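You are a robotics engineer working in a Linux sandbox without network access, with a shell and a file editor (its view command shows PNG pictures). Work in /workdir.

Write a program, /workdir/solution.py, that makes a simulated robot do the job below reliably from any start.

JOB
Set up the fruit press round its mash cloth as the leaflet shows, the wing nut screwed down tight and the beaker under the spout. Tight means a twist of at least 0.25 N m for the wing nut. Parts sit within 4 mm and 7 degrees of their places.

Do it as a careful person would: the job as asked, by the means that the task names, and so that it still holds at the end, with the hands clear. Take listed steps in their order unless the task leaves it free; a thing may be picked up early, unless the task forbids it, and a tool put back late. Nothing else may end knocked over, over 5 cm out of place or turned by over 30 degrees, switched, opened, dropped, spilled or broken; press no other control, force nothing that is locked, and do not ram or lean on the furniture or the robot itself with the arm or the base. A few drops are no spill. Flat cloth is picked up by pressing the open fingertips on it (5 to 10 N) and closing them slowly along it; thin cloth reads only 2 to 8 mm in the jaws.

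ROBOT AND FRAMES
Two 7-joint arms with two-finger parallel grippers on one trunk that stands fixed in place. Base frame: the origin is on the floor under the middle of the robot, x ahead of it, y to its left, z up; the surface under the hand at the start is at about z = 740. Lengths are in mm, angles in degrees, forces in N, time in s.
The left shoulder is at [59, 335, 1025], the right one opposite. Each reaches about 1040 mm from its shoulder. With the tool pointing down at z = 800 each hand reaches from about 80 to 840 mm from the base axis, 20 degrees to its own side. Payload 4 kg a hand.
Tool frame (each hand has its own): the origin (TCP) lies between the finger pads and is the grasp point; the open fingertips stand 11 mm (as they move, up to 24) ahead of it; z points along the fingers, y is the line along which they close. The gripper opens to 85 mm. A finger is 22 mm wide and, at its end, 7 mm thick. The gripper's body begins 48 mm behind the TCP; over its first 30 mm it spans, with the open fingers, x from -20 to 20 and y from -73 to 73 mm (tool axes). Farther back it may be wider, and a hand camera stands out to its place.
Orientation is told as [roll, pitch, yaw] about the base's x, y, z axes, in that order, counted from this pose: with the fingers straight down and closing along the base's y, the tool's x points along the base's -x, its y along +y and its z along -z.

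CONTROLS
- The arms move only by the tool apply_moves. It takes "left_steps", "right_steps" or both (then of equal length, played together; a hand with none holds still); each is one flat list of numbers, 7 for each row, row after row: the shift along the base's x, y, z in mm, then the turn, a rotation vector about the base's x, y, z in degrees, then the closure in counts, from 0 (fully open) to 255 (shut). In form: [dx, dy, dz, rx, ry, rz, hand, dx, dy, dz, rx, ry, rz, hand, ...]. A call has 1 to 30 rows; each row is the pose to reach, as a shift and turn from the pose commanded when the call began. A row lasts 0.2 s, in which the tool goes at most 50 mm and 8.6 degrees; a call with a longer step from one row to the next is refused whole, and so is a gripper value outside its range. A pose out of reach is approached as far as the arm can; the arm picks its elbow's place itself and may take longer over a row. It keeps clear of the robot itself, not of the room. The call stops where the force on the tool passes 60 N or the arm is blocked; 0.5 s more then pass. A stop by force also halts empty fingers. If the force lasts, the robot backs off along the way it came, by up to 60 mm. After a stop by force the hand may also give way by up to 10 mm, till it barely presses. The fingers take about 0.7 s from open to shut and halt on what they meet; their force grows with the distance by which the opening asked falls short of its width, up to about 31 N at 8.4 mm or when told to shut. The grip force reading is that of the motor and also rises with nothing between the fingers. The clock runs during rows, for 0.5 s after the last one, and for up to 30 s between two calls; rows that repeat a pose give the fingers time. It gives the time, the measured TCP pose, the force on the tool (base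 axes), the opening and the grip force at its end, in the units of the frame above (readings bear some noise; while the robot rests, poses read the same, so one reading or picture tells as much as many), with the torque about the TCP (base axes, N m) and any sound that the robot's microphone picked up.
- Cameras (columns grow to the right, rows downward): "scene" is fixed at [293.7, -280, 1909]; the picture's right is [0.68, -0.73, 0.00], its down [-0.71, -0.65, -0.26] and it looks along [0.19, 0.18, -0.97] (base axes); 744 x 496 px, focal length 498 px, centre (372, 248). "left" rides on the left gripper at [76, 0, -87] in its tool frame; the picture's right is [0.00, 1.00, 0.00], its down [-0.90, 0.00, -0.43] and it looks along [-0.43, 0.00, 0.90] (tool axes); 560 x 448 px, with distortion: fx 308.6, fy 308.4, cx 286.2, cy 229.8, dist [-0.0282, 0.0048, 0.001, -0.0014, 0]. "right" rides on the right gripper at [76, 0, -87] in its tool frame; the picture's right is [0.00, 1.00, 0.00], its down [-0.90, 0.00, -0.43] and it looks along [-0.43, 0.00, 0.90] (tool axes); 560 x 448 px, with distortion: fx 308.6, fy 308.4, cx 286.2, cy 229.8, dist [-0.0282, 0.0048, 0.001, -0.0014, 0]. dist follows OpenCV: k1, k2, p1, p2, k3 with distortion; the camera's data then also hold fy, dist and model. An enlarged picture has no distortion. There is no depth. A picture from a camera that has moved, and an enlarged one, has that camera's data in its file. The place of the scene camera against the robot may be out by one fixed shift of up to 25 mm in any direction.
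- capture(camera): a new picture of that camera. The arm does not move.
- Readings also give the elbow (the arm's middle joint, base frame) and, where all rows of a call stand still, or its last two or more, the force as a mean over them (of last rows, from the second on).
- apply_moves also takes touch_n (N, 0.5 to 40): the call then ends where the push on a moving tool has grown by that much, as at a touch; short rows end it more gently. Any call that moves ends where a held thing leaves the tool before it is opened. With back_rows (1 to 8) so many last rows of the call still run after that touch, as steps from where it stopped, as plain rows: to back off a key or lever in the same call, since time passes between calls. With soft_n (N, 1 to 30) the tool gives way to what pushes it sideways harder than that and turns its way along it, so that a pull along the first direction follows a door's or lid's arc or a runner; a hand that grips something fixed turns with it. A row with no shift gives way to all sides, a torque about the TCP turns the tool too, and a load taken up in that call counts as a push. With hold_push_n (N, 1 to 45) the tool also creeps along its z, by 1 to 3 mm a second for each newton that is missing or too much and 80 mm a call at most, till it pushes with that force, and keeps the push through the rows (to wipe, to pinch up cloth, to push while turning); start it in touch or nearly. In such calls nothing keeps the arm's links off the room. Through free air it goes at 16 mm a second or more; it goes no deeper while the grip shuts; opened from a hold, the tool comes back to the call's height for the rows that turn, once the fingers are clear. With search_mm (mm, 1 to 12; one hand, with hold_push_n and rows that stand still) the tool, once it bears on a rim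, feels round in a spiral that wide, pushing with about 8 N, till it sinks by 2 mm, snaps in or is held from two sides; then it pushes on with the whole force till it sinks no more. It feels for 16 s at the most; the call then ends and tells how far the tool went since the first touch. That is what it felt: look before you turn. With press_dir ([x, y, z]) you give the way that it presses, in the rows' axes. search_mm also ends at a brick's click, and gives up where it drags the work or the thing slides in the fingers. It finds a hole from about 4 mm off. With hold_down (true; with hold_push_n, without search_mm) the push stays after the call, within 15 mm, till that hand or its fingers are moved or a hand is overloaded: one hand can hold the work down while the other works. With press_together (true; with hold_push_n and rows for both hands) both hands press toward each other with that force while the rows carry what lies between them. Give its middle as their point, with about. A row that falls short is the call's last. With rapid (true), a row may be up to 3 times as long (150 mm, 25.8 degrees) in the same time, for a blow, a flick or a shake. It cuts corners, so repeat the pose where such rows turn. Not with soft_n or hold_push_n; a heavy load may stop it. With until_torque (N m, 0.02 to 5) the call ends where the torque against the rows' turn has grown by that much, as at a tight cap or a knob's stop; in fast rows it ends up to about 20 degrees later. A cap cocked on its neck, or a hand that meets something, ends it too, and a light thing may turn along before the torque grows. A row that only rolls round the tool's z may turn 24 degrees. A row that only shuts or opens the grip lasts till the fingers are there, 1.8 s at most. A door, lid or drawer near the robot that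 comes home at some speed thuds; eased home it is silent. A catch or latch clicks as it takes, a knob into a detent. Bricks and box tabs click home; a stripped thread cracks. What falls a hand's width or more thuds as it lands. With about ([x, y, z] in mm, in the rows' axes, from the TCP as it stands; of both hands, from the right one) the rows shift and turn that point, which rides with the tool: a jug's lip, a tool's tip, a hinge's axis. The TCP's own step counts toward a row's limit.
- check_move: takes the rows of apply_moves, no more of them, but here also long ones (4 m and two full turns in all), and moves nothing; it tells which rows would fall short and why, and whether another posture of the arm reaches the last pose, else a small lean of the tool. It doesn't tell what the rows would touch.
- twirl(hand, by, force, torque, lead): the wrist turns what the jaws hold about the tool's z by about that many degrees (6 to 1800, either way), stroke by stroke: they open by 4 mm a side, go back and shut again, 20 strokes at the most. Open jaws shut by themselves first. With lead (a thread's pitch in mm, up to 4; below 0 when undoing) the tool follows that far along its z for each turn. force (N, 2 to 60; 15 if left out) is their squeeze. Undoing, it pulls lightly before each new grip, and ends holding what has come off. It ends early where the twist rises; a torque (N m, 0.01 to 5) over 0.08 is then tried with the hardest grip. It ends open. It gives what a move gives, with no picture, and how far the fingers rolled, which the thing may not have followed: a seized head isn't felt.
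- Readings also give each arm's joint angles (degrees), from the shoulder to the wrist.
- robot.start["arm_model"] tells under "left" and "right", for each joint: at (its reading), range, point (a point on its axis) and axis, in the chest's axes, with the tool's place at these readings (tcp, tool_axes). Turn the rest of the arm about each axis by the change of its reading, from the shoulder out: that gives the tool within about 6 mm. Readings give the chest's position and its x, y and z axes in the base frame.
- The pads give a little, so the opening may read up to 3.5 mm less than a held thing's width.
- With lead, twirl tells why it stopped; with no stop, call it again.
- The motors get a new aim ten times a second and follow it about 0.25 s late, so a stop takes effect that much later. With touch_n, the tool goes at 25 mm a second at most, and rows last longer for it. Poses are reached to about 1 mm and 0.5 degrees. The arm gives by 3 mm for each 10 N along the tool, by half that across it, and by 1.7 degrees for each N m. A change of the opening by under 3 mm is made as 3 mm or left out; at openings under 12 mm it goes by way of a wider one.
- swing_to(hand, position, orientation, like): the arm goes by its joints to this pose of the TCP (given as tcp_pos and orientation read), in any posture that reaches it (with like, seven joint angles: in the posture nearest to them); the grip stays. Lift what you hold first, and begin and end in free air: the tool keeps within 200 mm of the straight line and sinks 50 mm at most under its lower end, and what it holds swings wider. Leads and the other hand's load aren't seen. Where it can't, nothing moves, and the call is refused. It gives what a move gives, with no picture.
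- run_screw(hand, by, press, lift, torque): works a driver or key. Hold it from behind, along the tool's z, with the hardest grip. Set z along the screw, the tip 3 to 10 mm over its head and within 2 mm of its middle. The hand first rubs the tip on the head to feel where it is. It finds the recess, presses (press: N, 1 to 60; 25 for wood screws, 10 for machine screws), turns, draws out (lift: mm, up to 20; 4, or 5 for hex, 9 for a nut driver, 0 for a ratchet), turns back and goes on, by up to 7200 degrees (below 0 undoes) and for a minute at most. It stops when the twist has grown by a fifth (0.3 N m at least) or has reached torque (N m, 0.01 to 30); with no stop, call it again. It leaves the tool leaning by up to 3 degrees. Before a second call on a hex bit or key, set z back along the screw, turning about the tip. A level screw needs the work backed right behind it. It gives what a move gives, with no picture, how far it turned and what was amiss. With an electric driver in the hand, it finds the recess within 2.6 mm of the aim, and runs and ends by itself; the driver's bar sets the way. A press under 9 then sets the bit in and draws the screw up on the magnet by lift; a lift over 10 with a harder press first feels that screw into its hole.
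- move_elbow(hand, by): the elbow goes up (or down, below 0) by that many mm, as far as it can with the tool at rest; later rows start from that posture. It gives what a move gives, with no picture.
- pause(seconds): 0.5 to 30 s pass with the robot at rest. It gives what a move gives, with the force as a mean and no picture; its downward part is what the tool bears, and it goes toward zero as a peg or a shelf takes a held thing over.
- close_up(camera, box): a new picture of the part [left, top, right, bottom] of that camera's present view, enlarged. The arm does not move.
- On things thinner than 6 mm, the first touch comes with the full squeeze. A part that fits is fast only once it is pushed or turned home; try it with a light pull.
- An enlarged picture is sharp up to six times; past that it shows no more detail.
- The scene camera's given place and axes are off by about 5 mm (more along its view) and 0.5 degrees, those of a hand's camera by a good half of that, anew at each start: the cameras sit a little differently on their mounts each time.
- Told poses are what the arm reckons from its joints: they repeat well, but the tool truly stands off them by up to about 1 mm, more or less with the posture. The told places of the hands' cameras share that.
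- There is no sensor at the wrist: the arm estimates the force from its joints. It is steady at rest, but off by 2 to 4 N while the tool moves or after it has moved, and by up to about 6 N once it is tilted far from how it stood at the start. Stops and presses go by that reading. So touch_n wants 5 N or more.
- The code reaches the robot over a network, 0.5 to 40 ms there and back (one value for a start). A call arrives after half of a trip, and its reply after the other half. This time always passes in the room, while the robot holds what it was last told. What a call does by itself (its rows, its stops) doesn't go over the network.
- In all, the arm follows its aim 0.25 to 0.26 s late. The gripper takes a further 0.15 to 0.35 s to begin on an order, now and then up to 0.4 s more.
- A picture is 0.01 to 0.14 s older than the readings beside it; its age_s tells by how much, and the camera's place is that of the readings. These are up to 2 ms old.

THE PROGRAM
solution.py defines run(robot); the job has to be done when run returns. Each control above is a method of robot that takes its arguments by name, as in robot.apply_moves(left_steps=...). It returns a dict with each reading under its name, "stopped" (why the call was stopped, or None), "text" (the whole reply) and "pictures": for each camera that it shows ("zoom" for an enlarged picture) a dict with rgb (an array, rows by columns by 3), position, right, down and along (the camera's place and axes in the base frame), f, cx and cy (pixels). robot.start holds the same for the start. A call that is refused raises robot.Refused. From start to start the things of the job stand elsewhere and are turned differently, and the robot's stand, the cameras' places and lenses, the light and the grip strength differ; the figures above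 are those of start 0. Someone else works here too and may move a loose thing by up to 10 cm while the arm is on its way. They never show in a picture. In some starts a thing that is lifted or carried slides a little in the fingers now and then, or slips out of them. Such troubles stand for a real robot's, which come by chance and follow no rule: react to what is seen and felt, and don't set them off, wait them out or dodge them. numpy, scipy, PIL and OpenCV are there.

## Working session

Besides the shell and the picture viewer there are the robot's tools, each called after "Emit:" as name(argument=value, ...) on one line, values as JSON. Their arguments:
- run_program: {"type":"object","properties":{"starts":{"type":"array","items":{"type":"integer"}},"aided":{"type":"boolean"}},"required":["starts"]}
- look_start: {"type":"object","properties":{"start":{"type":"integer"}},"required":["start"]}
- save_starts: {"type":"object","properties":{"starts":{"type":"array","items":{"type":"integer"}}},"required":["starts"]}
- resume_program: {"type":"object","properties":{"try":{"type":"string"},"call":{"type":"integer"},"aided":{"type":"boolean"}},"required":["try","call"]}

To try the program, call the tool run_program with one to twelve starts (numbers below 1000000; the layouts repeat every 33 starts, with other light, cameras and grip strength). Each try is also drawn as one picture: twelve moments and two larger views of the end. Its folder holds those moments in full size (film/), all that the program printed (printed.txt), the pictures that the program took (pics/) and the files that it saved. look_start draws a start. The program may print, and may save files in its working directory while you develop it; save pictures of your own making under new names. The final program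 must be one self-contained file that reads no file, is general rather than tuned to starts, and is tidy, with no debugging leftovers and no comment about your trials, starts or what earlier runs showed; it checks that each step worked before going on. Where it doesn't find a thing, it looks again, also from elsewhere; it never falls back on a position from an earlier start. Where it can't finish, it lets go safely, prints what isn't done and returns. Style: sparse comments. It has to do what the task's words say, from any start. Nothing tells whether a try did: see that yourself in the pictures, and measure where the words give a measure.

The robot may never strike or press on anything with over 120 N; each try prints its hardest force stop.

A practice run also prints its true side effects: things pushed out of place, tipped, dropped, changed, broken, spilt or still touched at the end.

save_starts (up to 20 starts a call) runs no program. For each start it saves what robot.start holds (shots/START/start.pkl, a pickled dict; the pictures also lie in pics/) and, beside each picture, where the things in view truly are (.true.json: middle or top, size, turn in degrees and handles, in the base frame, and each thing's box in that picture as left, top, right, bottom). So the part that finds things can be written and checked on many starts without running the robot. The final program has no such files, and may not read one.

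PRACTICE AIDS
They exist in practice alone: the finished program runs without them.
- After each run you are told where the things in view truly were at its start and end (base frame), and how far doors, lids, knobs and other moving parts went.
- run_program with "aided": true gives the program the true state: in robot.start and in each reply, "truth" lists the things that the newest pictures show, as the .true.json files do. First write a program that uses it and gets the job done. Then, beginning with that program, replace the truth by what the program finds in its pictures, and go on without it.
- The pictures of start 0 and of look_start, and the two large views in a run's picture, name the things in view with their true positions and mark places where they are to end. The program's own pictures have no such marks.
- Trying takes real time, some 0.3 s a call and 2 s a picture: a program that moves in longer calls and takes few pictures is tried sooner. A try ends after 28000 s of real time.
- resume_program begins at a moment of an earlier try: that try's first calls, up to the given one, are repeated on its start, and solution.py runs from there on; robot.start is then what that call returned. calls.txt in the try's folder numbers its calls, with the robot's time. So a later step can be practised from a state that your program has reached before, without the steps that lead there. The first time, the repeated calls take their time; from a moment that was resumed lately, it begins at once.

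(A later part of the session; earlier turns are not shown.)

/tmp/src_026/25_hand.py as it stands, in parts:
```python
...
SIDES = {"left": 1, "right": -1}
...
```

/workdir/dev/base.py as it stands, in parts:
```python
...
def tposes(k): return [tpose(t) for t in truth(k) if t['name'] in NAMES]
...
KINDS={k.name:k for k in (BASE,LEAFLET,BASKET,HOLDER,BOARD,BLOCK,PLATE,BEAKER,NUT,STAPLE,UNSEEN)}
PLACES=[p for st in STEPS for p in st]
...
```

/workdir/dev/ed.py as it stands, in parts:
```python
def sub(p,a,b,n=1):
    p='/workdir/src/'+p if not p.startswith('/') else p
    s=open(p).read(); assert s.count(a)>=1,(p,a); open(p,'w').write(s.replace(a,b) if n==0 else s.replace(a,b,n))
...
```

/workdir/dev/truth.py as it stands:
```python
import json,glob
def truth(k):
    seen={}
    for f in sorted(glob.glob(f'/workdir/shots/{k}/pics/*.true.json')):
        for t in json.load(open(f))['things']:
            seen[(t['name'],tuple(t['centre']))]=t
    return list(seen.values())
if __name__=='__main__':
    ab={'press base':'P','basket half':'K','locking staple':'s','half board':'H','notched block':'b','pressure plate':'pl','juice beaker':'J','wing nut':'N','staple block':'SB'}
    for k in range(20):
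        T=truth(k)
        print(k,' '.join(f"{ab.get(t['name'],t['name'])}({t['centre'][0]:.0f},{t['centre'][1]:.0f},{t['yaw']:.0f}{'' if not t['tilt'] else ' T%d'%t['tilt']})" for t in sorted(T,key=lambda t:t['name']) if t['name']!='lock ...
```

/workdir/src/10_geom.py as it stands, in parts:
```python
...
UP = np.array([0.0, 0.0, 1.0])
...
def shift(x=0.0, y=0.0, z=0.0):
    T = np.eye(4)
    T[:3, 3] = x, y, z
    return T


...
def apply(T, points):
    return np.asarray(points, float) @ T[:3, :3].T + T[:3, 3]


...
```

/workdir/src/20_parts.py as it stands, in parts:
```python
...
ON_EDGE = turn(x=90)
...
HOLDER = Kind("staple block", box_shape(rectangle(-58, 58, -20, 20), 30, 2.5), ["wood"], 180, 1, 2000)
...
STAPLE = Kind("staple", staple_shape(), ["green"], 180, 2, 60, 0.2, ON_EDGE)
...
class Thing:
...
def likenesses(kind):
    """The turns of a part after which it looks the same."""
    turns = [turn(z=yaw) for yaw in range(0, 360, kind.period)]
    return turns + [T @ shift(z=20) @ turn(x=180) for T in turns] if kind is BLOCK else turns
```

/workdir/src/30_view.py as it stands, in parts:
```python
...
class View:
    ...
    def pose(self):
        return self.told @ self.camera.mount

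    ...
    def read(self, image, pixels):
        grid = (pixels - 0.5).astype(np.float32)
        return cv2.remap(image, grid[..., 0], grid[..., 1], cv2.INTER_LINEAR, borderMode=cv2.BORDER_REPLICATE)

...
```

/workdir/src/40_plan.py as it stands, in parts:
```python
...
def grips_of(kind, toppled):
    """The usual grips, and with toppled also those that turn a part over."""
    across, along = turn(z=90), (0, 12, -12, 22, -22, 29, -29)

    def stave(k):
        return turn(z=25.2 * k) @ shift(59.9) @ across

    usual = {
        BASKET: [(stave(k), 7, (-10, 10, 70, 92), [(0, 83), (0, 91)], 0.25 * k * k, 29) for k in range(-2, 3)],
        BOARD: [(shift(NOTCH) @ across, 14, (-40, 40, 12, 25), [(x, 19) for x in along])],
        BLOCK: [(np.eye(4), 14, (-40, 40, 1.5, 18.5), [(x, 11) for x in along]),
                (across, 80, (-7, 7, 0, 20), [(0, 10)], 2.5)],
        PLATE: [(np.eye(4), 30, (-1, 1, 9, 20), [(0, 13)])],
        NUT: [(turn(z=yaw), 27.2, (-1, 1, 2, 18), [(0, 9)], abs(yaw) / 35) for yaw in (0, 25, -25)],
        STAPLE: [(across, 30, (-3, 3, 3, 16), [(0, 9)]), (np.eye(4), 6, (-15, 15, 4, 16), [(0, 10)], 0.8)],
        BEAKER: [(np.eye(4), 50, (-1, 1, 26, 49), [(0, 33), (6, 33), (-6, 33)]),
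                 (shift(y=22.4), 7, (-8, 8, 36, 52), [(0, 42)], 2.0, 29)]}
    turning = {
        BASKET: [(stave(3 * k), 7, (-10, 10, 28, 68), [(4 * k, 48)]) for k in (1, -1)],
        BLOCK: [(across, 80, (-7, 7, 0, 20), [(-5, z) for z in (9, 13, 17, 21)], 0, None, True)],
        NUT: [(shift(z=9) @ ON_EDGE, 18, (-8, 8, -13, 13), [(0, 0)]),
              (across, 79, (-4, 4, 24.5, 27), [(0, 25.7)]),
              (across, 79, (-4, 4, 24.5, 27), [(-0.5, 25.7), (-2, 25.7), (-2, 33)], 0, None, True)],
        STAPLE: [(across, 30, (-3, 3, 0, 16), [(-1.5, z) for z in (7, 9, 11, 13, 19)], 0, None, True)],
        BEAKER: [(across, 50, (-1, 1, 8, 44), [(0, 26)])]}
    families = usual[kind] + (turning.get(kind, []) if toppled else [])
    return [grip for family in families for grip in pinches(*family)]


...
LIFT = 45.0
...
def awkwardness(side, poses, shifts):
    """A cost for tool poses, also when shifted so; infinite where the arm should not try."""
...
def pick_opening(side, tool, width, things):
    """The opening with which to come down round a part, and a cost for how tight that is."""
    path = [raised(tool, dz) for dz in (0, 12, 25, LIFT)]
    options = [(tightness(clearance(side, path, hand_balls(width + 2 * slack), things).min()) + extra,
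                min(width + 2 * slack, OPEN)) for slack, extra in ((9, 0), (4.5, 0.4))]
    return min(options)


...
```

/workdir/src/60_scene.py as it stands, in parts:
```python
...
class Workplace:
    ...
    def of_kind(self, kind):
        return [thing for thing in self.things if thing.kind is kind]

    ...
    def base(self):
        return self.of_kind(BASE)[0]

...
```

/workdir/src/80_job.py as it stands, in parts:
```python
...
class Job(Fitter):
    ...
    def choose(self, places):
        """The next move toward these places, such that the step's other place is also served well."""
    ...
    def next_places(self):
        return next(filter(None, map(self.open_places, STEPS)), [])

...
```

```bash
cd /workdir; cat src/70_handle.py src/75_nut.py
```

```text
# ---------------------------------------------------------------- taking parts and putting them down

NEARBY = np.array([3.0, 3.0, 0.3, 0.1, 0.1, 3.0])
GRIPPED = np.array([0.7, 0.6, 0.5, 0.8, 1.0, 0.8])
STILL = np.array([0.12, 0.12, 0.12, 0.2, 0.2, 0.2])
SAGGED = np.array([0.4, 0.4, 5.0, 0.8, 2.0, 0.8])
SLID = np.array([2.0, 1.0, 3.0, 2.0, 5.0, 2.0])


class Handler(Workplace):
    def pictures(self, arm, thing):
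        """The hand's view, and an enlarged one as well if the thing is small."""
        views = [arm.look()]
        if thing.kind is STAPLE:
            pose = views[0].tool @ arm.hold if thing is arm.load else thing.pose
            views.append(arm.look(apply(pose, (0, 0, -12)), 32))
        return views

    def confirm(self, arm, thing):
        """Fits a thing that is about to be taken to a fresh view; raises if it is not there."""
        views, screens = self.pictures(arm, thing), screens_of(self.things, thing)
        before = thing.pose
        fit = settle(views, thing, screens, NEARBY, 2.5)
        if fit < 0.5:
            found = Thing(thing.kind, before)
            sweep_table(views[:1], found, screens, 12, 12)
            fit, thing.pose = max((fit, thing.pose), (settle(views, found, screens, NEARBY, 2.5) - 0.08, found.pose),
                                  key=lambda option: option[0])
        colours, shown = self.colours_of(views, thing)
        note(f"confirm {thing.kind.name} {difference(before, thing.pose)} e{fit:.2f} c{colours:.2f} n{shown:.2f}")  # dev
        sketch(views, [thing], "confirm")  # dev
        if fit < 0.36 or shown > 0.3 and colours < (0.05 if thing.kind in (NUT, STAPLE) else 0.5):
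            self.things.remove(thing)
            raise Setback(f"the {thing.kind.name} is not where it was")
        return views[0]

    def lift(self, arm, spot):
        """Lifts the load straight up, or back along the spot's way in if something stands over it."""
        start, others = arm.aim, [thing for thing in self.things if thing is not arm.load]
        way = np.array([(0, 0, 25), (0, 0, LIFT)])
        balls = hand_balls(arm.gap, arm.load.shape, arm.hold)
        if spot.place and clearance(arm.side, [raised(start, z) for z in (25, 35, LIFT)], balls, others).min() < -1:
            way = spot.way_in[::-1]
        if any(arm.glide(shift(*offset) @ start, 5, touch=12) for offset in way[:-1]) \
                or arm.glide(shift(*way[-1]) @ start, 10):
            name = arm.load.kind.name
            if arm.holding:
                arm.glide(start, 5, touch=12)
                self.let_go(arm, 4)
            raise Setback(f"the {name} did not come up")
        arm.take_bearing()

    def take(self, move):
        arm, grip, thing = self.arms[move.side], move.grip, move.thing
        on_thing = inverse(thing.pose) @ move.source @ grip.pose
        opening = pick_opening(arm.side, thing.pose @ on_thing, grip.width, self.things)[1]
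        arm.ask_gap(opening)
        self.travel(arm, raised(thing.pose @ on_thing, LIFT))
        view = self.confirm(arm, thing)
        aim = thing.pose @ on_thing @ inverse(view.tool) @ arm.pose
        met = arm.glide(raised(aim, 32), 8) or arm.glide(aim, 5, touch=8)
        if not met:
            arm.set_gap(grip.width - 5 if thing.kind is BEAKER else 0)
        note(f"  gripped {met} gap {arm.gap} of {grip.width} force {arm.force} off {difference(aim, arm.pose)}")  # dev
        if met or abs(arm.gap - grip.width) > 3.4:
            thing.bad_grips.append(grip.pose)
            arm.set_gap(opening)
            arm.glide(raised(aim, LIFT), 8)
            raise Setback(f"the fingers did not get hold of the {thing.kind.name}")
        thing.pose, thing.place = thing.pose @ on_thing @ inverse(grip.pose), None
        arm.load, arm.grip, arm.hold = thing, grip, inverse(grip.pose)
        fit, arm.hold = self.fit_hold(arm, self.pictures(arm, thing), arm.hold, GRIPPED, 2.5)
        note(f"  grasp {difference(np.eye(4), arm.hold @ arm.grip.pose)} e{fit:.2f}")  # dev
        self.lift(arm, move.spot)
        self.check_hold(arm, self.pictures(arm, thing))

    def fit_hold(self, arm, views, hold, spread, reach):
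        """How well the load fits the views when it may differ so much from this hold, and the hold found."""
        thing, tool = arm.load, views[0].tool
        hanging = tool @ shift(z=fingertip(arm.gap) - 6) @ turn(y=np.degrees(np.arctan2(-tool[2, 0], -tool[2, 2])))
        thing.pose = tool @ hold
        motion, fit = refine(views, [thing], spread, screens_of(self.things, thing), hanging, reach)
        return fit, inverse(tool) @ motion @ thing.pose

    def check_hold(self, arm, views):
        """Measures anew how the load sits in the fingers, in which it may have slid down or swung."""
        thing, tool = arm.load, views[0].tool
        pads = tool @ shift(z=fingertip(arm.gap) - 6)
        down = unit(tool[2, 1] * tool[:3, 1] - UP)
        swung = [shift(*5 * down) @ nudge(pads, [0, 0, 0, 0, angle, 0]) @ tool @ arm.hold for angle in range(-25, 26, 5)]
        slid = sweep(views, thing.shape, swung, np.array([down, 0.4 * np.cross(down, tool[:3, 1])]), 10, 1.25,
                     screens_of(self.things, thing))
        guesses = (arm.hold, STILL, 0.6), (arm.hold, SAGGED, 3.0), (inverse(tool) @ slid, SLID, 2.0)
        options = [self.fit_hold(arm, views, *guess) for guess in guesses]
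        fit, arm.hold = options[np.argmax([fit - doubt for (fit, _), doubt in zip(options, (0, 0.1, 0.2))])]
        thing.pose = tool @ arm.hold
        note(f"  hold {difference(np.eye(4), arm.hold @ arm.grip.pose)} e{'/'.join(f'{o[0]:.2f}' for o in options)} gap {arm.gap} f {arm.force}")  # dev
        if fit < 0.2 or not arm.holding:
            raise Setback(f"the {thing.kind.name} is not in the fingers as it was")

    def between_lugs(self, views, goal):
        """A staple's goal, moved to the middle between the two holes as these views show them."""
        lugs = [Thing(LUG, self.base.pose @ turn(z=90 - 90 * np.sign((inverse(self.base.pose) @ goal)[1, 3]))
                      @ shift(*LUG_HOLE * [k, 1], TRAY_FLOOR + LUG_TOP)) for k in (1, -1)]
        before = np.array([lug.pose[:3, 3] for lug in lugs])
        for lug in lugs:
            settle(views, lug, screens_of(self.of_kind(STAPLE)), ON_TABLE * [0.2, 0.2, 1, 1, 1, 0.1], 1.5)
        after = np.array([lug.pose[:3, 3] for lug in lugs])
        note("  lugs", apply(inverse(self.base.pose), after).ravel())  # dev
        a, b = before[1] - before[0], after[1] - after[0]
        return moved(goal, np.r_[(after - before).mean(0), np.degrees(np.cross(unit(a), unit(b))) * 0.5 * UP])

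    def sight(self, arm, spot, goal):
        """The aim that would bring the load to its goal, as the hand's camera now sees the two."""
        views = self.pictures(arm, arm.load)
        self.check_hold(arm, views)
        if spot.place:
            self.check_assembly(views)
        elif spot.support:
            settle(views, spot.support, screens_of(self.things, spot.support))
        goal = spot.follow(goal)
        if spot.place and spot.place.kind is STAPLE:
            goal = self.between_lugs(views, goal)
        sketch(views, self.assembly + [arm.load], "sight")  # dev
        return goal @ inverse(arm.load.pose) @ arm.pose

    def line_up(self, arm, spot, goal):
        """Brings the load over its seat; gives the aim at which it would sit there."""
        for attempt in range(3):
            arm.take_bearing()
            seat = self.sight(arm, spot, goal)
            error = difference(arm.aim @ arm.hold, shift(*spot.way_in[-1]) @ seat @ arm.hold)
            note(f"  line up {error} lag {difference(arm.aim, arm.pose)}")  # dev
            if np.abs(error).max() > 12:
                raise Setback(f"the {arm.load.kind.name} has shifted in the fingers")
            if np.abs(error).max() < 1.5 or attempt == 2:
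                return seat
            arm.glide(shift(*spot.way_in[-1]) @ seat, 3)

    def lower(self, arm, spot, seat):
        """Lowers the load till it bears; tells how far above the seat that was."""
        top = arm.aim[2, 3] - seat[2, 3]
        heights = [top] + [z for z in (*range(46, 12, -4), 12, 10, 8, 6, 4, 2, 0.5, -1, -1) if z < top - 1]
        stopped = arm.feel([shift(*spot.at_height(z)) @ seat for z in heights], 8)
        note(f"  lowered: {(stopped or '')[:18]} left {arm.pose[2, 3] - seat[2, 3]:.1f} force {arm.force} lag {difference(arm.aim, arm.pose)}")  # dev
        if not arm.holding:
            raise Setback(f"the {arm.load.kind.name} slipped out")
        return arm.pose[2, 3] - seat[2, 3]

    def goal_cost(self, arm, spot):
        """The cost of putting the load down at this spot as it is held now, and the best pose's index."""
        others = [thing for thing in self.things if thing is not arm.load]
        best = best_goal(arm.side, arm.load.kind, Grip(inverse(arm.hold), arm.grip.width, 0), spot, others)
        if best[1] is None and np.abs(difference(np.eye(4), arm.hold @ arm.grip.pose)).max() < 4:
            return best_goal(arm.side, arm.load.kind, arm.grip, spot, others)
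        return best

    def put(self, arm, spot):
        thing, index = arm.load, self.goal_cost(arm, spot)[1]
        if index is None:
            raise Setback(f"the {thing.kind.name} cannot be put there as it is held")
        goal = spot.poses[index]
        self.travel(arm, shift(*spot.way_in[0]) @ spot.follow(goal) @ inverse(arm.hold))
        seat = self.sight(arm, spot, goal)
        if np.abs(difference(arm.aim, shift(*spot.way_in[0]) @ seat)).max() > 6:
            raise Setback(f"the {thing.kind.name} has shifted in the fingers")
        try:
            self.seat(arm, spot, goal, seat)
        except Setback:
            for offset in spot.way_in[::-1]:
                if arm.holding and offset[2] > arm.aim[2, 3] - seat[2, 3]:
                    arm.glide(shift(*offset) @ seat, 5, touch=12)
            raise
        thing.pose = spot.follow(goal)
        if thing.kind is NUT:
            thing.pose = thing.pose @ turn(z=heading(arm.pose @ arm.hold) - heading(thing.pose))
        self.let_go(arm, spot.slack)

    def seat(self, arm, spot, goal, seat):
        for offset in spot.way_in[1:]:
            if arm.glide(shift(*offset) @ seat, 5, touch=10):
                raise Setback(f"the {arm.load.kind.name} met something on its way in")
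        allowance = np.inf if not spot.place else 2.5 if spot.place.kind is BLOCK else 5.0
        for miss in ((0, 0), (1, 0), (-1, 0), (0, 1), (0, -1)):
            seat = self.line_up(arm, spot, goal)
            mark("lower")  # dev
            if self.lower(arm, spot, nudge(self.base.pose, [*miss, 0, 0, 0, 0]) @ seat) < allowance:
                if not spot.place or spot.place.kind is not NUT or self.start_thread(arm):
                    return
            arm.glide(shift(*spot.way_in[-1]) @ seat, 5, touch=12)
        raise Misfit(f"the {arm.load.kind.name} does not go into its place")

    def start_thread(self, arm):
        """Presses the nut on while turning it a little; tells whether a light pull then finds it fast."""
        start = arm.pose
        axis = shift(*(start @ arm.hold)[:3, 3])
        arm.play([nudge(axis, [0, 0, -depth, 0, 0, -angle]) @ start
                  for depth, angle in ((2, 0), (4, 0), (4, 0), (4, 5), (4, 10), (4, 15), (4, 20))])
        pressed = arm.pose
        arm.glide(raised(arm.aim, pressed[2, 3] - arm.aim[2, 3] + 3.5), 3)
        fast = arm.pose[2, 3] - pressed[2, 3] < 1.8
        note(f"  thread: pressed {pressed[2, 3] - start[2, 3]:.1f} z {(pressed @ arm.hold)[2, 3] - TABLE:.1f} rose {arm.pose[2, 3] - pressed[2, 3]:.1f} force {arm.force}")  # dev
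        arm.glide(raised(arm.aim, -3.5), 3)
        return fast

    def let_go(self, arm, slack):
        arm.set_gap(arm.grip.width + 2 * slack)
        arm.load = None
        way = way_out(arm.side, arm.pose, arm.gap, self.things)[1]
        note(f"  let go: gap {arm.gap} force {arm.force} way {way}")  # dev
        start = arm.aim
        if arm.play([shift(*(share * way)) @ start for share in (0.04, 0.1, 0.18, 0.3, 0.45, 0.65, 0.85, 1, 1)]):
            raise Setback("the hand was caught on its way out")
        arm.take_bearing()

    def carry_out(self, move):
        """Takes a part and puts it down; a part that is still held after a setback is tried again."""
        arm = self.arms[move.side]
        self.focus = arm, move.thing.pose[:3, 3]
        self.take(move)
        for attempt in range(3):
            try:
                return self.put(arm, move.spot)
            except Setback as setback:
                if not arm.holding or attempt == 2 or isinstance(setback, Misfit):
                    move.thing.bad_grips.append(move.grip.pose)
                    raise
                note("SETBACK, trying again:", setback)  # dev

    def set_down(self, arm):
        """Puts the load back on the table, by touch alone if need be."""
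        thing = arm.load
        with contextlib.suppress(Setback):
            self.check_hold(arm, self.pictures(arm, thing))
            spots = joined(self.stands(thing)) + joined(self.beds(thing))
            for spot in [spot for spot in spots if self.goal_cost(arm, spot)[1] is not None][:1]:
                self.put(arm, spot)
        if arm.holding:
            for place in free_places(thing, self.things, 8):
                over = from_course(arm.side, np.r_[place, TABLE + 150, arm.course[3:]])[0]
                over[:2, 3] += place - apply(over @ arm.hold, thing.shape.middle)[:2]
                if strain(arm.side, np.array([over, raised(over, -130)]), True).max() < 1:
                    with contextlib.suppress(Setback):
                        self.travel(arm, over)
                        break
            arm.glide(raised(arm.aim, TABLE + 15 - arm.aim[2, 3]), 5, touch=8)
            self.focus = arm, arm.pose[:3, 3]
            thing.pose = arm.pose @ arm.hold
            self.let_go(arm, 8)
        self.back_off(arm)

    def back_off(self, arm):
        """Lifts the hand clear after a setback and takes note of a load that is gone."""
        self.rig.call("pause", seconds=1.0)
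        arm.aim = arm.pose
        if arm.load and not arm.holding:
            self.things.remove(arm.load)
            self.focus, arm.load = (arm, arm.pose[:3, 3]), None
        others = [thing for thing in self.things if thing is not arm.load]
        if clearance(arm.side, [arm.pose], hand_balls(arm.gap, arm.load and arm.load.shape, arm.hold), others)[0] < 4:
            way = 40 * UP if arm.load else way_out(arm.side, arm.pose, arm.gap, others)[1]
            arm.glide(shift(*way) @ arm.aim, 5, touch=15)


# ---------------------------------------------------------------- screwing the nut down

SPANNER_GAP = 48.0
LAST_ROLL = 105.0
TIGHT = 0.7  # N m, with room for the error of the reading
ON_SPINDLE = np.array([0.4, 0.4, 5.0, 0.3, 0.3, 8.0])


class Spanner:
    """The half-open fingers astride the nut's hub: rolled about the tool's axis, they push on both wings."""

    def __init__(self, side, axis, lean):
        self.side, self.lean = side, lean
        self.lift = 40 + 0.6 * lean
        self.level = tool_pose(axis + (NUT_SEAT + 12) * UP, bearing(side, axis) + 180, lean)
        self.level = self.level @ shift(z=6 - fingertip(SPANNER_GAP))
        worst = strain(side, np.array([self.pose(0), self.pose(0, True)])).max()
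        self.cost = (lean / 20) ** 2 + 2 * worst ** 2 + 10 * max(worst - 0.9, 0)

    def pose(self, roll, lifted=False):
        return raised(self.level @ turn(z=roll), self.lift * lifted)

    def rolls(self, start, end, step, lifted=False):
        return [self.pose(roll, lifted) for roll in np.linspace(start, end, int(abs(end - start) / step) + 2)]

    def meets_wings(self, nut):
        """The roll, early in the wrist's range, at which the fingers come to the wings."""
        return wrap(heading(self.level) - heading(nut.pose) + 57 + 10, 180) - 10


class Fitter(Handler):
    def locate_nut(self, arm, nut):
        """Fits the nut's turn and height on the spindle to a fresh view; tells the height."""
        views = [arm.look()]
        self.check_assembly(views, nut)
        screens, foot = screens_of(self.things, nut), self.base.pose
        poses = [foot @ shift(z=NUT_SEAT + z) @ turn(z=yaw) for z in (0, 4, 8, 12) for yaw in range(0, 180, 5)]
        nut.pose = sweep(views, nut.shape, poses, np.eye(3)[:2], 0, 1.5, screens)
        fit = settle(views, nut, screens, ON_SPINDLE, 2.0)
        sketch(views, self.assembly + [nut], "nut")  # dev
        note(f"  nut at {(inverse(foot) @ nut.pose)[:3, 3]} yaw {heading(nut.pose):.0f} e{fit:.2f}")  # dev
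        if fit < 0.3:
            raise Setback("the wing nut is not on the spindle")
        return nut.pose[2, 3] - TABLE

    def choose_spanner(self):
        return min((Spanner(side, self.base.pose[:3, 3], lean) for side in self.arms for lean in range(0, 29, 2)),
                   key=lambda spanner: spanner.cost + 0.2 * self.arms[spanner.side].parked)

    def stroke(self, arm, spanner, start, stride, twists):
        """One stroke from above the nut and back; tells whether the nut is tight, and the roll reached."""
        if arm.glide(spanner.pose(start), 5, touch=8):
            arm.glide(spanner.pose(start, True), 8)
            raise Setback("the fingers landed on the wing nut")
        roll, wary, twist = start, 0, 0.0
        while roll < LAST_ROLL - 3 and twist < TIGHT:
            goal = roll + 5 if wary else min(roll + stride, LAST_ROLL)
            rolls = spanner.rolls(roll, goal, 8 + stride / 18)
            stopped = arm.play(rolls[-1:]) if wary else arm.play(rolls, until_torque=0.5)
            if stopped and "torque grew" not in stopped:
                raise Setback(f"the hand was stopped at the wing nut: {stopped}")
            roll = (roll + goal) / 2 + heading(inverse(spanner.pose((roll + goal) / 2)) @ arm.aim)
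            twists.append(arm.reading("wrist_torque")[2])
            twist = twists[-1] - np.median(twists)
            wary = 6 if stopped or twist > 0.3 else max(wary - 1, 0)
            if wary:  # dev
                note(f"   roll {roll:.0f} {(stopped or '')[:18]} twist {twist:.2f} F {arm.force} gap {arm.gap} lag {difference(arm.aim, arm.pose)}")  # dev
        note(f"  stroke {start:.0f}..{roll:.0f} {np.array(twists[-9:])} {self.rig.readings['clock']}")  # dev
        tight = twist >= TIGHT
        back = spanner.rolls(roll, roll - (45 if tight else 25), 7)
        if arm.play(back + [raised(back[-1], spanner.lift * share) for share in (0.2, 0.6, 1, 1)]):
            raise Setback("the hand was caught at the wing nut")
        return tight, roll

    def screw_down(self, nut):
        """Turns the nut until it is tight, or no longer comes down; tells whether it is tight."""
        spanner = self.choose_spanner()
        arm = self.arms[spanner.side]
        self.focus = arm, nut.pose[:3, 3]
        note(f"=== screw {arm.name} lean {spanner.lean} cost {spanner.cost:.2f}")  # dev
        arm.ask_gap(SPANNER_GAP)
        self.travel(arm, spanner.pose(spanner.meets_wings(nut) - 35, True))
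        height, twists = self.locate_nut(arm, nut), [0.0]
        spanner = Spanner(arm.side, self.base.pose[:3, 3], spanner.lean)
        start = spanner.meets_wings(nut) - 35
        arm.glide(spanner.pose(start, True), 8)
        for count in range(24):
            near_seat = height - count % 4 < NUT_SEAT + 3.5
            tight, roll = self.stroke(arm, spanner, start, 24 if near_seat else 220, twists)
            if tight or count % 4 == 3:
                before, height = height, self.locate_nut(arm, nut)
                if tight or height > before - 1.5:
                    return tight and height < NUT_SEAT + 4
            start = roll - 215
            if arm.play(spanner.rolls(roll - 25, start, 22, True)):
                raise Setback("the hand was stopped over the wing nut")
        return False
```

```bash
cd /workdir; cat src/80_job.py; cat dev/mk.sh dev/e3.py dev/e9.py dev/rec.py dev/t_lying.py dev/base.py
```

```text
# ---------------------------------------------------------------- the job

MOST_TRIES = 45
MOST_IN_A_ROW = 6


class Job(Fitter):
    def __init__(self, robot):
        super().__init__(robot)
        self.tight = False

    def open_places(self, step):
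        return [place for place in step if not any(thing.place is place for thing in self.things)]

    def choose(self, places):
        """The next move toward these places, such that the step's other place is also served well."""
        kind = places[0].kind
        parts = [thing for thing in self.of_kind(kind) if not thing.place]
        if not parts:
            raise Setback(f"no {places[0].name} is in sight")
        for thing in filter(self.on_press, parts):
            parts, places = [thing], [self.nearest_place(thing, places)]
        sides = {side: 0.2 * arm.parked for side, arm in self.arms.items()}
        for thing in parts:
            move = thing.toppled and kind is not STAPLE and self.stand_up(thing, sides)
            if move:
                return move
        spots = {place: place.spots(self.base) for place in places}
        moves = {(thing, place): choose_way(thing, spots[place], self.things, sides)
                 for thing in parts for place in places}
        costs = {pair: move.cost if move else 9.0 for pair, move in moves.items()}
        pairs = min((list(zip(chosen, order)) for chosen in itertools.permutations(parts, min(len(parts), len(places)))
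                     for order in itertools.permutations(places)), key=lambda pairs: sum(costs[pair] for pair in pairs))
        thing, place = min(pairs, key=costs.get)
        move = self.better_way(thing, spots[place], sides, moves[thing, place])
        if move is None:
            raise Setback(f"the {place.name} cannot be brought to its place")
        return move

    def stand_up(self, thing, sides):
        """The next move toward setting a toppled part upright, or None."""
        stands = joined(self.stands(thing))
        return (choose_way(thing, stands, self.things, sides)
                or choose_detour(thing, table_spots(thing, self.things, thing.pose, 3), stands, self.things, sides)
                or choose_detour(thing, self.beds(thing), stands, self.things, sides))

    def make_room(self, thing, spots, sides, bound):
        """The move of a placed part on to these spots, if this one can then have its place more easily."""
        for placed in self.of_kind(thing.kind):
            if placed.place:
                others = [other for other in self.things if other is not placed]
                second = choose_way(thing, placed.place.spots(self.base), others, sides, bound)
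                return second and choose_way(placed, spots, self.things, sides, bound + 1 - second.cost)
        return None

    def better_way(self, thing, spots, sides, move):
        """The move itself, or, if it is a hard one or there is none, the first of an easier way."""
        bound = move.cost - 1.5 if move else np.inf
        if bound < 2:
            return move
        if thing.kind is STAPLE and not thing.toppled:
            move = self.make_room(thing, spots, sides, bound) or move
        if thing.kind is not STAPLE or not any(alike(STAPLE, slot, thing.pose) for slot in self.slots()):
            move = choose_detour(thing, self.stands(thing), spots, self.things, sides, bound) or move
        if move is None and thing.kind is STAPLE:
            move = choose_detour(thing, self.beds(thing), spots, self.things, sides)
        return move or thing.toppled and self.stand_up(thing, sides) or None

    def nearest_place(self, thing, places):
        return min(places, key=lambda place: sum(misfit(place, inverse(self.base.pose) @ thing.pose)))

    def serve(self, places):
        """Moves one part and sees how it sits."""
        move = self.choose(places)
        arm, thing, place = self.arms[move.side], move.thing, move.spot.place
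        note(f"=== {place.name if place else 'detour ' + thing.kind.name} {arm.name} cost {move.cost:.1f} width {move.grip.width} lean {180 - tilt(move.source @ move.grip.pose):.0f} clock {self.rig.readings['clock']}")  # dev
        self.carry_out(move)
        if place:
            views = self.pictures(arm, thing)
            self.check_assembly(views)
            if not self.inspect(views, thing, place):
                raise Setback(f"the {place.name} does not seem to sit right")
            thing.place = place

    def review_press(self, arm):
        """Looks at the press from several sides and settles which of the latest parts are in their places."""
        views = self.base_views([arm]) or self.base_views([self.arms[-arm.side]])
        self.find_press(views)
        begun = [step for step in STEPS if len(self.open_places(step)) < len(step)]
        for thing in self.things:
            if begun and thing.place in begun[-1] and not self.inspect(views, thing, thing.place):
                thing.place = None
        for thing in self.things:
            places = [place for place in self.next_places() if place.kind is thing.kind]
            if places and not thing.place and self.on_press(thing):
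                place = self.nearest_place(thing, places)
                thing.place = place if self.inspect(views, thing, place) else None
        return views

    def next_places(self):
        return next(filter(None, map(self.open_places, STEPS)), [])

    def recover(self, thoroughly):
        """Empties the hands and brings the map up to date."""
        for arm in self.arms.values():
            if not arm.parked:
                self.back_off(arm)
            if arm.load:
                self.set_down(arm)
        arm, near = self.focus
        self.look_again(arm, near, self.review_press(arm), thoroughly)

    def advance(self):
        """Does the next thing that is due; tells whether there was any."""
        nuts = [thing for thing in self.of_kind(NUT) if thing.place]
        mark("step")  # dev
        if nuts and not self.tight:
            self.tight = self.screw_down(nuts[0])
            if not self.tight:
                if nuts[0].pose[2, 3] > TABLE + NUT_SEAT + 9.5:
                    nuts[0].place = None
                    self.serve(self.next_places())
                raise Setback("the wing nut has not come down tight")
        elif self.next_places():
            self.serve(self.next_places())
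        else:
            return False
        return True

    def work(self):
        self.focus = self.rig.arms[0], self.base.pose[:3, 3]
        in_a_row = 0
        for _ in range(MOST_TRIES):
            try:
                if in_a_row:
                    mark("recover")  # dev
                    self.recover(in_a_row > 1)
                if not self.advance():
                    return
                in_a_row = 0
            except Setback as setback:
                print(f"Setback: {setback}")
                note(f"SETBACK {setback}")  # dev
                in_a_row += 1
                if in_a_row == MOST_IN_A_ROW:
                    return

    def finish(self):
        """Lets go of anything still held, takes the hands away and tells what is not done."""
        for arm in self.arms.values():
            try:
                if not arm.parked:
                    self.back_off(arm)
                if arm.load:
                    self.set_down(arm)
                self.park(arm)
            except Setback as setback:
                print(f"Setback: {setback}")
        undone = [place.name for step in STEPS for place in self.open_places(step)]
        undone += [] if self.tight else ["tightening the wing nut"]
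        print("Not done: " + ", ".join(undone) if undone else "The fruit press is set up.")


def run(robot):
    job = Job(robot)
    try:
        job.survey()
        job.work()
    except Setback as setback:
        print(f"Setback: {setback}")
    job.finish()
#!/bin/bash
# usage: mk.sh experiment.py  -> solution.py
cd /workdir; cat src/*.py dev/rec.py "$@" > solution.py
def exp(robot):
    job=Job(robot)
    if 'STATE' not in globals(): job.survey()
    job.work(); job.finish()
run=recorded(exp)
MOST_SETBACKS=26
class Dropper(Job):
    dropped=set(); chance={BASKET:0.3,BOARD:0.5,BLOCK:0.5}
    def put(self,arm,spot):
        if spot.place and spot.place not in self.dropped:
            self.dropped.add(spot.place)
            rng=np.random.default_rng(int(abs(arm.pose[0,3]*1000)))
            if rng.uniform()<self.chance.get(arm.load.kind,1):
                index=self.goal_cost(arm,spot)[1]
                pose=shift(*spot.way_in[0])@spot.poses[index]@inverse(arm.hold)
                route=plan_route(arm.side,arm.course,to_course(arm.side,pose),hand_balls(arm.gap,arm.load.shape,arm.hold),[t for t in self.things if t is not arm.load],self.rng)
                rows=arm.paced(route,32)
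                way=np.cumsum([np.linalg.norm(difference(a,b)[:3]) for a,b in zip([arm.aim]+rows,rows)])
                off=[not self.on_press(Thing(arm.load.kind,r@arm.hold)) for r in rows]
                n=max(1,min(np.searchsorted(way,rng.uniform(30,250)),off.index(False)-2 if False in off else 99))
                arm.play(rows[:n]); arm.set_gap(min(arm.grip.width+16,OPEN)); arm.set_gap(0)
                note(f"TEST DROP {arm.load.kind.name} at {(arm.pose@arm.hold)[:3,3]}")
                raise Setback('test drop')
        return super().put(arm,spot)
def exp(robot):
    job=Dropper(robot)
    if 'STATE' not in globals(): job.survey()
    job.work(); job.finish()
run=recorded(exp)
import pickle, time, traceback, os, base64, zlib, sys
class Recorder:
    def __init__(s, robot):
        s._r=robot; s.start=robot.start; s.Refused=robot.Refused; s.log=[('start',{},robot.start,0)]; s.t0=time.time(); s.n=0
    def __getattr__(s, name):
        def f(**kw):
            s.n+=1
            try: r=getattr(s._r,name)(**kw)
            except s.Refused as e:
                s.log.append((name,kw,('refused',str(e)),time.time()-s.t0)); raise
            s.log.append((name,kw,r,time.time()-s.t0)); return r
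        return f
    def dump(s): pickle.dump(s.log,open('log.pkl','wb'))
KINDS={k.name:k for k in (BASE,LEAFLET,BASKET,HOLDER,BOARD,BLOCK,PLATE,BEAKER,NUT,STAPLE,UNSEEN)}
PLACES=[p for st in STEPS for p in st]
DEV={'job':None,'marks':{},'rec':None}
def state_of(job):
    T=job.things
    arms={a.name:dict(closure=a.closure,aim=a.aim,hold=a.hold,parked=a.parked,load=T.index(a.load) if a.load in T else None,
        grip=a.grip and (a.grip.pose,a.grip.width,a.grip.cost),camera=dict(a.camera.__dict__)) for a in job.rig.arms}
    return pickle.dumps(dict(things=[(t.kind.name,t.pose,PLACES.index(t.place) if t.place else None) for t in T],arms=arms,readings={k:v for k,v in job.rig.readings.items() if k!='pictures'}))
def restore(job,blob):
    st=pickle.loads(blob); job.things=[]
    for n,T,p in st['things']:
        t=Thing(KINDS[n],T); t.place=None if p is None else PLACES[p]; job.things.append(t)
    job.rig.readings=st['readings']
    for a in job.rig.arms:
        d=dict(st['arms'][a.name]); a.camera.__dict__.update(d.pop('camera')); l=d.pop('load'); g=d.pop('grip')
        a.__dict__.update(d); a.load=None if l is None else job.things[l]; a.grip=g and Grip(*g)
def _note(*a):
    with open('notes.txt','a') as f: print(f"[{DEV['rec'].n}]",*a,file=f)
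def _mark(name):
    if DEV['job'] is not None:
        DEV['marks'][DEV['rec'].n]=(name,state_of(DEV['job'])); _note('MARK',name)
def _sketch(views,things,name):
    for j,v in enumerate(views):
        s=1.5; im=cv2.resize(v.rgb,None,fx=s,fy=s,interpolation=cv2.INTER_CUBIC)
        for k,t in enumerate(things):
            idx=v.visible(t.shape,t.pose,screens_of(things,t))
            for q in v.project(apply(t.pose,t.shape.points[idx]))*s-0.5:
                cv2.circle(im,(int(q[0]*16),int(q[1]*16)),12,(255,255,0) if k==len(things)-1 else (0,255,255),-1,cv2.LINE_AA,4)
        cv2.imwrite(f"sk_{DEV['rec'].n:03d}_{name}{j}.jpg",im[...,::-1],[1,88])
def recorded(fn):
    def run(robot):
        global note,mark,sketch
        r=DEV['rec']=Recorder(robot); r.n=globals().get('FIRST_CALL',0); note,mark,sketch=_note,_mark,_sketch
        init=Workplace.__init__
        def spy(self,robot):
            if 'STATE' in globals(): robot.start=dict(pickle.loads(zlib.decompress(base64.b64decode(STATE)))['readings'])
            init(self,robot); DEV['job']=self
            if 'STATE' in globals(): restore(self,zlib.decompress(base64.b64decode(STATE)))
        Workplace.__init__=spy
        try: fn(r)
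        except Exception: traceback.print_exc(file=sys.stdout); _note(traceback.format_exc())
        finally:
            r.dump(); pickle.dump(DEV['marks'],open('marks.pkl','wb')); print('calls',r.n,'real time',round(time.time()-r.t0),'cpu',round(time.process_time()))
    return run
exec(open('/workdir/dev/base.py').read())
class Fake:
    start={f'{s}_{k}':v for s in SIDES for k,v in (('tcp_pos',[400,0,1000]),('orientation',[0,0,0]))}
RESTS=dict(up=np.eye(4),side=ON_EDGE,back=turn(y=90),face=turn(y=-91.4),over=turn(x=180),roll=turn(y=14)@ON_EDGE,tips=turn(x=131),lying=turn(x=89))
rng=np.random.default_rng(int(sys.argv[1]))
for name,ri in [a.split(':') for a in sys.argv[2:]]:
  K=KK[name]
  for rep in range(3):
    k=int(rng.integers(20))
    job=Job(Fake()); job.things=[Thing(KK[n],T) for n,T in tposes(k)]; out=[]; t0=time.time()
    if not job.of_kind(HOLDER):
        a,b=job.of_kind(STAPLE); job.things.append(Thing(HOLDER,shift(*(a.pose[:2,3]+b.pose[:2,3])/2,TABLE)@turn(z=heading(a.pose))))
    while job.next_places()[0].kind is not K or len(job.next_places())>1:
        P=job.next_places()[0]; c=[t for t in job.of_kind(P.kind) if not t.place]
        if not c: c=[Thing(P.kind,np.eye(4))]; job.things+=c
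        c[0].place=P; c[0].pose=job.base.pose@P.pose
    c=[t for t in job.of_kind(K) if not t.place]
    if not c: continue
    t=c[0]; p0=t.pose[:2,3].copy(); board=ri.endswith('B')
    for _ in range(2000):
        if board: t.pose=job.base.pose@shift(rng.uniform(-105,105),rng.uniform(-155,100),14.2)@turn(z=rng.uniform(0,360))@K.shape.resting(RESTS[ri[:-1]])
        else: t.pose=shift(*(p0+rng.normal(0,60,2)),TABLE)@turn(z=rng.uniform(0,360))@K.shape.resting(RESTS[ri])
        if board and np.linalg.norm((t.middle-job.base.pose[:3,3])[:2])<100: continue
        if (board or not job.on_press(t)) and all(o.shape.distance(apply(inverse(o.pose)@t.pose,t.shape.points)).min()>(1,-.2)[board] for o in job.things if o is not t): break
    at=(apply(inverse(job.base.pose),t.middle) if board else t.middle)[:2].round(); P=job.next_places()
    while not t.place and len(out)<5:
        try: m=job.choose(job.next_places())
        except Setback as e: out.append('NONE'); break
        u=m.thing; j=best_goal(m.side,u.kind,m.grip,m.spot,[x for x in job.things if x is not u])[1]
        l0=180-tilt(m.source@m.grip.pose)
        u.pose=m.spot.poses[j]; u.place=m.spot.place; T=u.pose@m.grip.pose
        if m.spot.support and not u.place: u.pose=raised(u.pose,-4)
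        out.append(f"{'*' if u is not t else ''}{'PLACE' if u.place else 'bed' if u.toppled else 'stand'}:{'L' if m.side>0 else 'R'}{m.cost:.1f}/{l0:.0f}>{180-tilt(T):.0f}w{m.grip.width}")
    print(name,ri,k,at,' '.join(out),f'{time.time()-t0:.0f}s',flush=True)
import sys,pickle,json,glob,time
for f in sorted(glob.glob('/workdir/src/*.py')): exec(compile(open(f).read(),f,'exec'))
np.set_printoptions(suppress=True,linewidth=200,precision=2)
sys.path.insert(0,'/workdir/dev')
from truth import truth
NAMES={'press base':('base',(0,27.5)),'basket half':('basket',(-32.5,0)),'half board':('board',(-27.5,0)),'notched block':('block',(0,0)),'pressure plate':('plate',(0,0)),'juice beaker':('beaker',(0,0)),'wing nut':('nut',(0,0)),'staple block':('holder',(0,0)),'locking staple':('staple',(0,0))}
def tpose(t):
    n,o=NAMES[t['name']]
    return n,shift(*t['centre'][:2],t['foot_top_z'][0]+(22 if n=='staple' else 0))@turn(z=t['yaw'])@shift(*o)
def tposes(k): return [tpose(t) for t in truth(k) if t['name'] in NAMES]
def save(ims,out,cols=2):
    ims=[np.dstack([i]*3) if i.ndim==2 else i for i in ims]
    w=max(i.shape[1] for i in ims);h=max(i.shape[0] for i in ims)
    rows=(len(ims)+cols-1)//cols
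    W=np.zeros((h*rows,w*cols,3),np.uint8)
    for j,i in enumerate(ims): W[(j//cols)*h:(j//cols)*h+i.shape[0],(j%cols)*w:(j%cols)*w+i.shape[1]]=i
    cv2.imwrite(out,W[...,::-1])
def overlay(v,items,col=(0,255,255),s=1,im=None):
    if im is None: im=cv2.resize(v.rgb,None,fx=s,fy=s,interpolation=cv2.INTER_CUBIC)
    for sh,T in items:
        idx=v.visible(sh,T)
        for q in v.project(apply(T,sh.points[idx]))*s-0.5:
            cv2.circle(im,(int(q[0]*16),int(q[1]*16)),10,col,-1,cv2.LINE_AA,4)
    return im
def toolof(st,c):
    T=shift(*st[c+'_tcp_pos']); T[:3,:3]=Rotation.from_euler('xyz',st[c+'_orientation'],degrees=True).as_matrix()@DOWNWARD; return T
def start_views(k):
    st=pickle.load(open(f'/workdir/shots/{k}/start.pkl','rb')); V=[]
    for c in ('left','right'):
        v=View(st['pictures'][c],Camera()); v.tool=toolof(st,c); v.screens=[(gripper_shape(85),v.tool,3.)]; v.learn_cast(); V.append(v)
    return V

KK=dict(base=BASE,basket=BASKET,board=BOARD,block=BLOCK,plate=PLATE,beaker=BEAKER,nut=NUT,holder=HOLDER,staple=STAPLE)

def load_views(run,cams=None):
    L=pickle.load(open(run+'/log.pkl','rb')); V=[]; st=L[0][2]; cams=cams or {c:Camera() for c in('left','right','scene')}
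    for n,kw,r,t in L[1:]:
        if isinstance(r,tuple): continue
        if 'clock' in r: st=r
        if n in('capture','close_up'):
            c=kw['camera']; v=View(list(r['pictures'].values())[0],cams[c]); v.kind=n; v.name=c
            if c!='scene':
                v.tool=toolof(st,c); v.gap=st[c+'_finger_gap']; v.screens=[(gripper_shape(round(v.gap)),v.tool,3.)]
            V.append(v)
    return V

KINDS={k.name:k for k in (BASE,LEAFLET,BASKET,HOLDER,BOARD,BLOCK,PLATE,BEAKER,NUT,STAPLE,UNSEEN)}
PLACES=[p for st in STEPS for p in st]
def rundir(r): return sorted(glob.glob(f"/workdir/runs/{r}") or glob.glob(f"/workdir/runs/{r}*"))[0]
class Run:
    def __init__(s,r):
        s.dir=rundir(r); s.log=pickle.load(open(s.dir+'/log.pkl','rb')); s.marks=pickle.load(open(s.dir+'/marks.pkl','rb'))
        src=open(s.dir+'/solution.py').read(); s.first=int(src.split('FIRST_CALL=')[1].split()[0]) if '\nFIRST_CALL=' in src else 0
    def state(s,n):
        m=max([k for k in s.marks if k<=n] or [min(s.marks)]); st=pickle.loads(s.marks[m][1]); things=[]
        for name,T,p in st['things']:
            t=Thing(KINDS[name],T); t.place=None if p is None else PLACES[p]; things.append(t)
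        cams={}
        for a,d in st['arms'].items():
            cams[a]=Camera(); cams[a].__dict__.update(d['camera'])
        return things,cams,st['arms']
    def reading(s,n):
        for name,kw,r,t in s.log[:n-s.first+1][::-1]:
            if not isinstance(r,tuple) and 'left_tcp_pos' in r: return r
    def view(s,n,cams=None):
        name,kw,r,t=s.log[n-s.first]; c=kw['camera']; cams=cams or s.state(n)[1]
        v=View(list(r['pictures'].values())[0],cams[c],name=='close_up'); st=s.reading(n); v.name=c; v.kind=name; v.n=n
        v.tool=v.told@cams[c].tool; v.tcp=toolof(st,c); v.gap=st[c+'_finger_gap']; v.screens=[(gripper_shape(round(v.gap)),v.tool,1.5)]
        return v
    def pics(s): return [i+s.first for i,l in enumerate(s.log) if l[0] in('capture','close_up')]
def draw(v,things,s=2,box=None):
    im=cv2.resize(v.rgb,None,fx=s,fy=s,interpolation=cv2.INTER_CUBIC)
    for k,t in enumerate(things):
        idx=v.visible(t.shape,t.pose,screens_of(things,t))
        for q in v.project(apply(t.pose,t.shape.points[idx]))*s-0.5:
            cv2.circle(im,(int(q[0]*16),int(q[1]*16)),14,(255,255,0) if k==len(things)-1 else (0,255,255),-1,cv2.LINE_AA,4)
    if box is not None: im=im[int(box[1]*s):int(box[3]*s),int(box[0]*s):int(box[2]*s)]
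    return im
```

```bash
cd /workdir; cat dev/ed.py; (timeout 560 python dev/t_lying.py 1 staple:side staple:side > /tmp/l1.txt 2>&1 &) ; timeout 560 python dev/t_lying.py 2 staple:side staple:side; cat /tmp/l1.txt
```

```text
def sub(p,a,b,n=1):
    p='/workdir/src/'+p if not p.startswith('/') else p
    s=open(p).read(); assert s.count(a)>=1,(p,a); open(p,'w').write(s.replace(a,b) if n==0 else s.replace(a,b,n))
def between(p,a,b,new):
    p='/workdir/src/'+p; s=open(p).read(); i=s.index(a); j=s.index(b,i) if b else len(s); open(p,'w').write(s[:i]+new+s[j:])
staple side 16 [ 690. -337.] bed:R1.5/0>0w30 PLACE:L5.4/66>24w30 25s
staple side 5 [ 623. -299.] PLACE:R7.0/42>48w30 0s
staple side 13 [ 714. -311.] PLACE:R5.4/66>24w30 1s
staple side 13 [ 812. -348.] NONE 68s
staple side 9 [ 652. -272.] PLACE:L6.5/48>42w30 1s
staple side 2 [ 632. -217.] bed:R1.5/0>0w30 stand:R5.5/66>24w30 PLACE:R0.5/8>8w30 29s
staple side 9 [ 752. -180.] NONE 83s
```

```bash
cd /workdir; cat > /tmp/q.py <<'E'
exec(open('/workdir/dev/base.py').read())
for k in range(20):
    P=tposes(k); d={}
    for n,T in P: d.setdefault(n,[]).append(T[:2,3].round().astype(int).tolist())
    print(k,'base',d['base'],'staple',d['staple'],'nut',d.get('nut'),'beaker',d.get('beaker'),'plate',d.get('plate'))
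E
python /tmp/q.py; sed -i 's|    print(name,ri,k,at|    if "NONE" in out: pickle.dump([(x.kind.name,x.pose,PLACES.index(x.place) if x.place else None) for x in job.things],open(f"/tmp/none_{name}_{ri}_{k}.pkl","wb"))\n    print(name,ri,k,at|' dev/t_lying.py; (timeout 300 python dev/t_lying.py 1 staple:side > /tmp/l1.txt 2>&1 &) ; timeout 300 python dev/t_lying.py 2 staple:side staple:side; cat /tmp/l1.txt; ls /tmp/none*
```

```text
0 base [[653, -42]] staple [[561, -223], [542, -285]] nut [[566, -403]] beaker [[690, -372]] plate [[422, -517]]
1 base [[748, -31]] staple [[730, -227], [728, -291]] nut [[553, -146]] beaker [[566, -283]] plate [[664, -494]]
2 base [[489, 35]] staple [[603, -146], [574, -203]] nut [[611, -306]] beaker [[735, -333]] plate [[454, -289]]
3 base [[670, 11]] staple [[646, -183], [608, -233]] nut [[629, -302]] beaker [[854, -68]] plate [[539, -425]]
4 base [[652, 103]] staple [[695, -103], [695, -167]] nut [[774, -81]] beaker [[531, -160]] plate [[643, -306]]
5 base [[639, -43]] staple [[578, -217], [564, -280]] nut [[617, -531]] beaker [[424, -394]] plate [[516, -497]]
6 base [[572, 82]] staple [[634, -130], [644, -193]] nut [[457, -323]] beaker [[735, -111]] plate [[396, -221]]
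7 base [[664, 89]] staple [[746, -93], [719, -151]] nut [[601, -216]] beaker [[555, -122]] plate [[472, -334]]
8 base [[639, 69]] staple [[660, -113], [648, -176]] nut [[785, -282]] beaker [[769, -131]] plate [[480, -309]]
9 base [[708, 28]] staple [[679, -146], [698, -207]] nut [[511, -232]] beaker [[581, -352]] plate [[549, -444]]
10 base [[536, -38]] staple [[619, -222], [625, -286]] nut [[732, -257]] beaker [[474, -482]] plate [[455, -346]]
11 base [[558, 2]] staple [[658, -188], [654, -252]] nut [[565, -250]] beaker [[804, -193]] plate [[543, -368]]
12 base [[593, -24]] staple [[616, -216], [647, -272]] nut [[520, -279]] beaker [[580, -417]] plate [[550, -503]]
13 base [[655, -23]] staple [[692, -186], [689, -250]] nut [[556, -503]] beaker [[520, -344]] plate [[463, -227]]
14 base [[630, 80]] staple [[637, -148], [635, -212]] nut [[487, -370]] beaker [[662, -331]] plate [[449, -284]]
15 base [[657, 68]] staple [[637, -181], [621, -243]] nut [[717, -152]] beaker [[447, -223]] plate [[405, -410]]
16 base [[654, -103]] staple [[583, -342], [582, -406]] nut [[566, -538]] beaker [[722, -424]] plate [[682, -579]]
17 base [[662, 32]] staple [[719, -167], [730, -230]] nut [[783, -397]] beaker [[486, -207]] plate [[613, -235]]
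18 base [[630, -20]] staple [[707, -183], [713, -247]] nut [[512, -495]] beaker [[751, -333]] plate [[608, -190]]
19 base [[563, 30]] staple [[597, -191], [567, -248]] nut [[416, -372]] beaker [[673, -171]] plate [[377, -274]]
staple side 16 [ 690. -337.] bed:R1.5/0>0w30 PLACE:L5.4/66>24w30 40s
staple side 5 [ 623. -299.] PLACE:R7.0/42>48w30 1s
staple side 13 [ 714. -311.] PLACE:R5.4/66>24w30 1s
staple side 13 [ 812. -348.] NONE 105s
staple side 9 [ 652. -272.] PLACE:L6.5/48>42w30 1s
staple side 2 [ 632. -217.] bed:R1.5/0>0w30 stand:R5.5/66>24w30 PLACE:R0.5/8>8w30 44s
staple side 9 [ 752. -180.] NONE 137s
taple side 10 [ 660. -264.] NONE 116s
/tmp/none_staple_side_13.pkl
/tmp/none_staple_side_9.pkl
```

```bash
cd /workdir; cat > /tmp/e.py <<'E'
exec(open('/workdir/dev/ed.py').read())
sub('40_plan.py',"""        STAPLE: [(across, 30, (-3, 3, 0, 16), [(-1.5, z) for z in (7, 9, 11, 13, 19)], 0, None, True)],
""","""        STAPLE: [(across, 30, (-3, 3, 0, 16), [(-1.5, z) for z in (7, 9, 11, 13, 19)], 0, None, True),
                 (shift(z=-3) @ ON_EDGE, 38, (-12, 12, -2, 2), [(0, 0.5)], 1.0)],
""")
E
python /tmp/e.py; cat > /tmp/q.py <<'E'
exec(open('/workdir/dev/base.py').read())
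class Fake:
    start={f'{s}_{k}':v for s in SIDES for k,v in (('tcp_pos',[400,0,1000]),('orientation',[0,0,0]))}
for f in sys.argv[1:]:
    job=Job(Fake()); job.things=[]
    for n,T,p in pickle.load(open(f,'rb')):
        t=Thing(KINDS[n],T); t.place=None if p is None else PLACES[p]; job.things.append(t)
    t=[t for t in job.things if t.toppled][0]; H=job.of_kind(HOLDER)[0]
    print(f,t.middle,'legs',-t.pose[:3,2],'in holder frame',apply(inverse(H.pose),t.middle),(inverse(H.pose)@t.pose)[:3,2], 'base',job.base.pose[:2,3])
    G=grips_of(t.kind,True); src=t.pose@np.array(likenesses(t.kind))
    for side in (1,-1):
        for w in (30,38):
            P=np.array([s@g.pose for s in src for g in G if g.width==w])
            a=awkwardness(side,P,[LIFT*UP]); ok=np.isfinite(a)
            c=[pick_opening(side,p,w,job.things)[0] for p in P[ok]]
            print(side,w,len(P),ok.sum(),np.isfinite(c).sum())
    t0=time.time()
    try: m=job.choose(job.next_places()); print(m.cost,m.grip.width,m.spot.place)
    except Setback as e: print(e)
    print(time.time()-t0)
E
python /tmp/q.py /tmp/none_*
```

```text
/tmp/none_staple_side_13.pkl [ 812.4  -348.31  743.  ] legs [-0.62  0.78 -0.  ] in holder frame [125.96 126.88   3.  ] [0.76 0.65 0.  ] base [655.46 -23.44]
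1 30 884 0 0
1 38 684 0 0
-1 30 884 100 0
-1 38 684 114 8
the staple cannot be brought to its place
91.68191003799438
/tmp/none_staple_side_9.pkl [ 752.32 -180.22  743.  ] legs [ 0.88  0.47 -0.  ] in holder frame [22.63 59.23  3.  ] [ 0.17 -0.98  0.  ] base [708.46  27.56]
1 30 884 0 0
1 38 684 60 0
-1 30 884 116 0
-1 38 684 140 2
4.766677016047645 38 None
40.80206871032715
```

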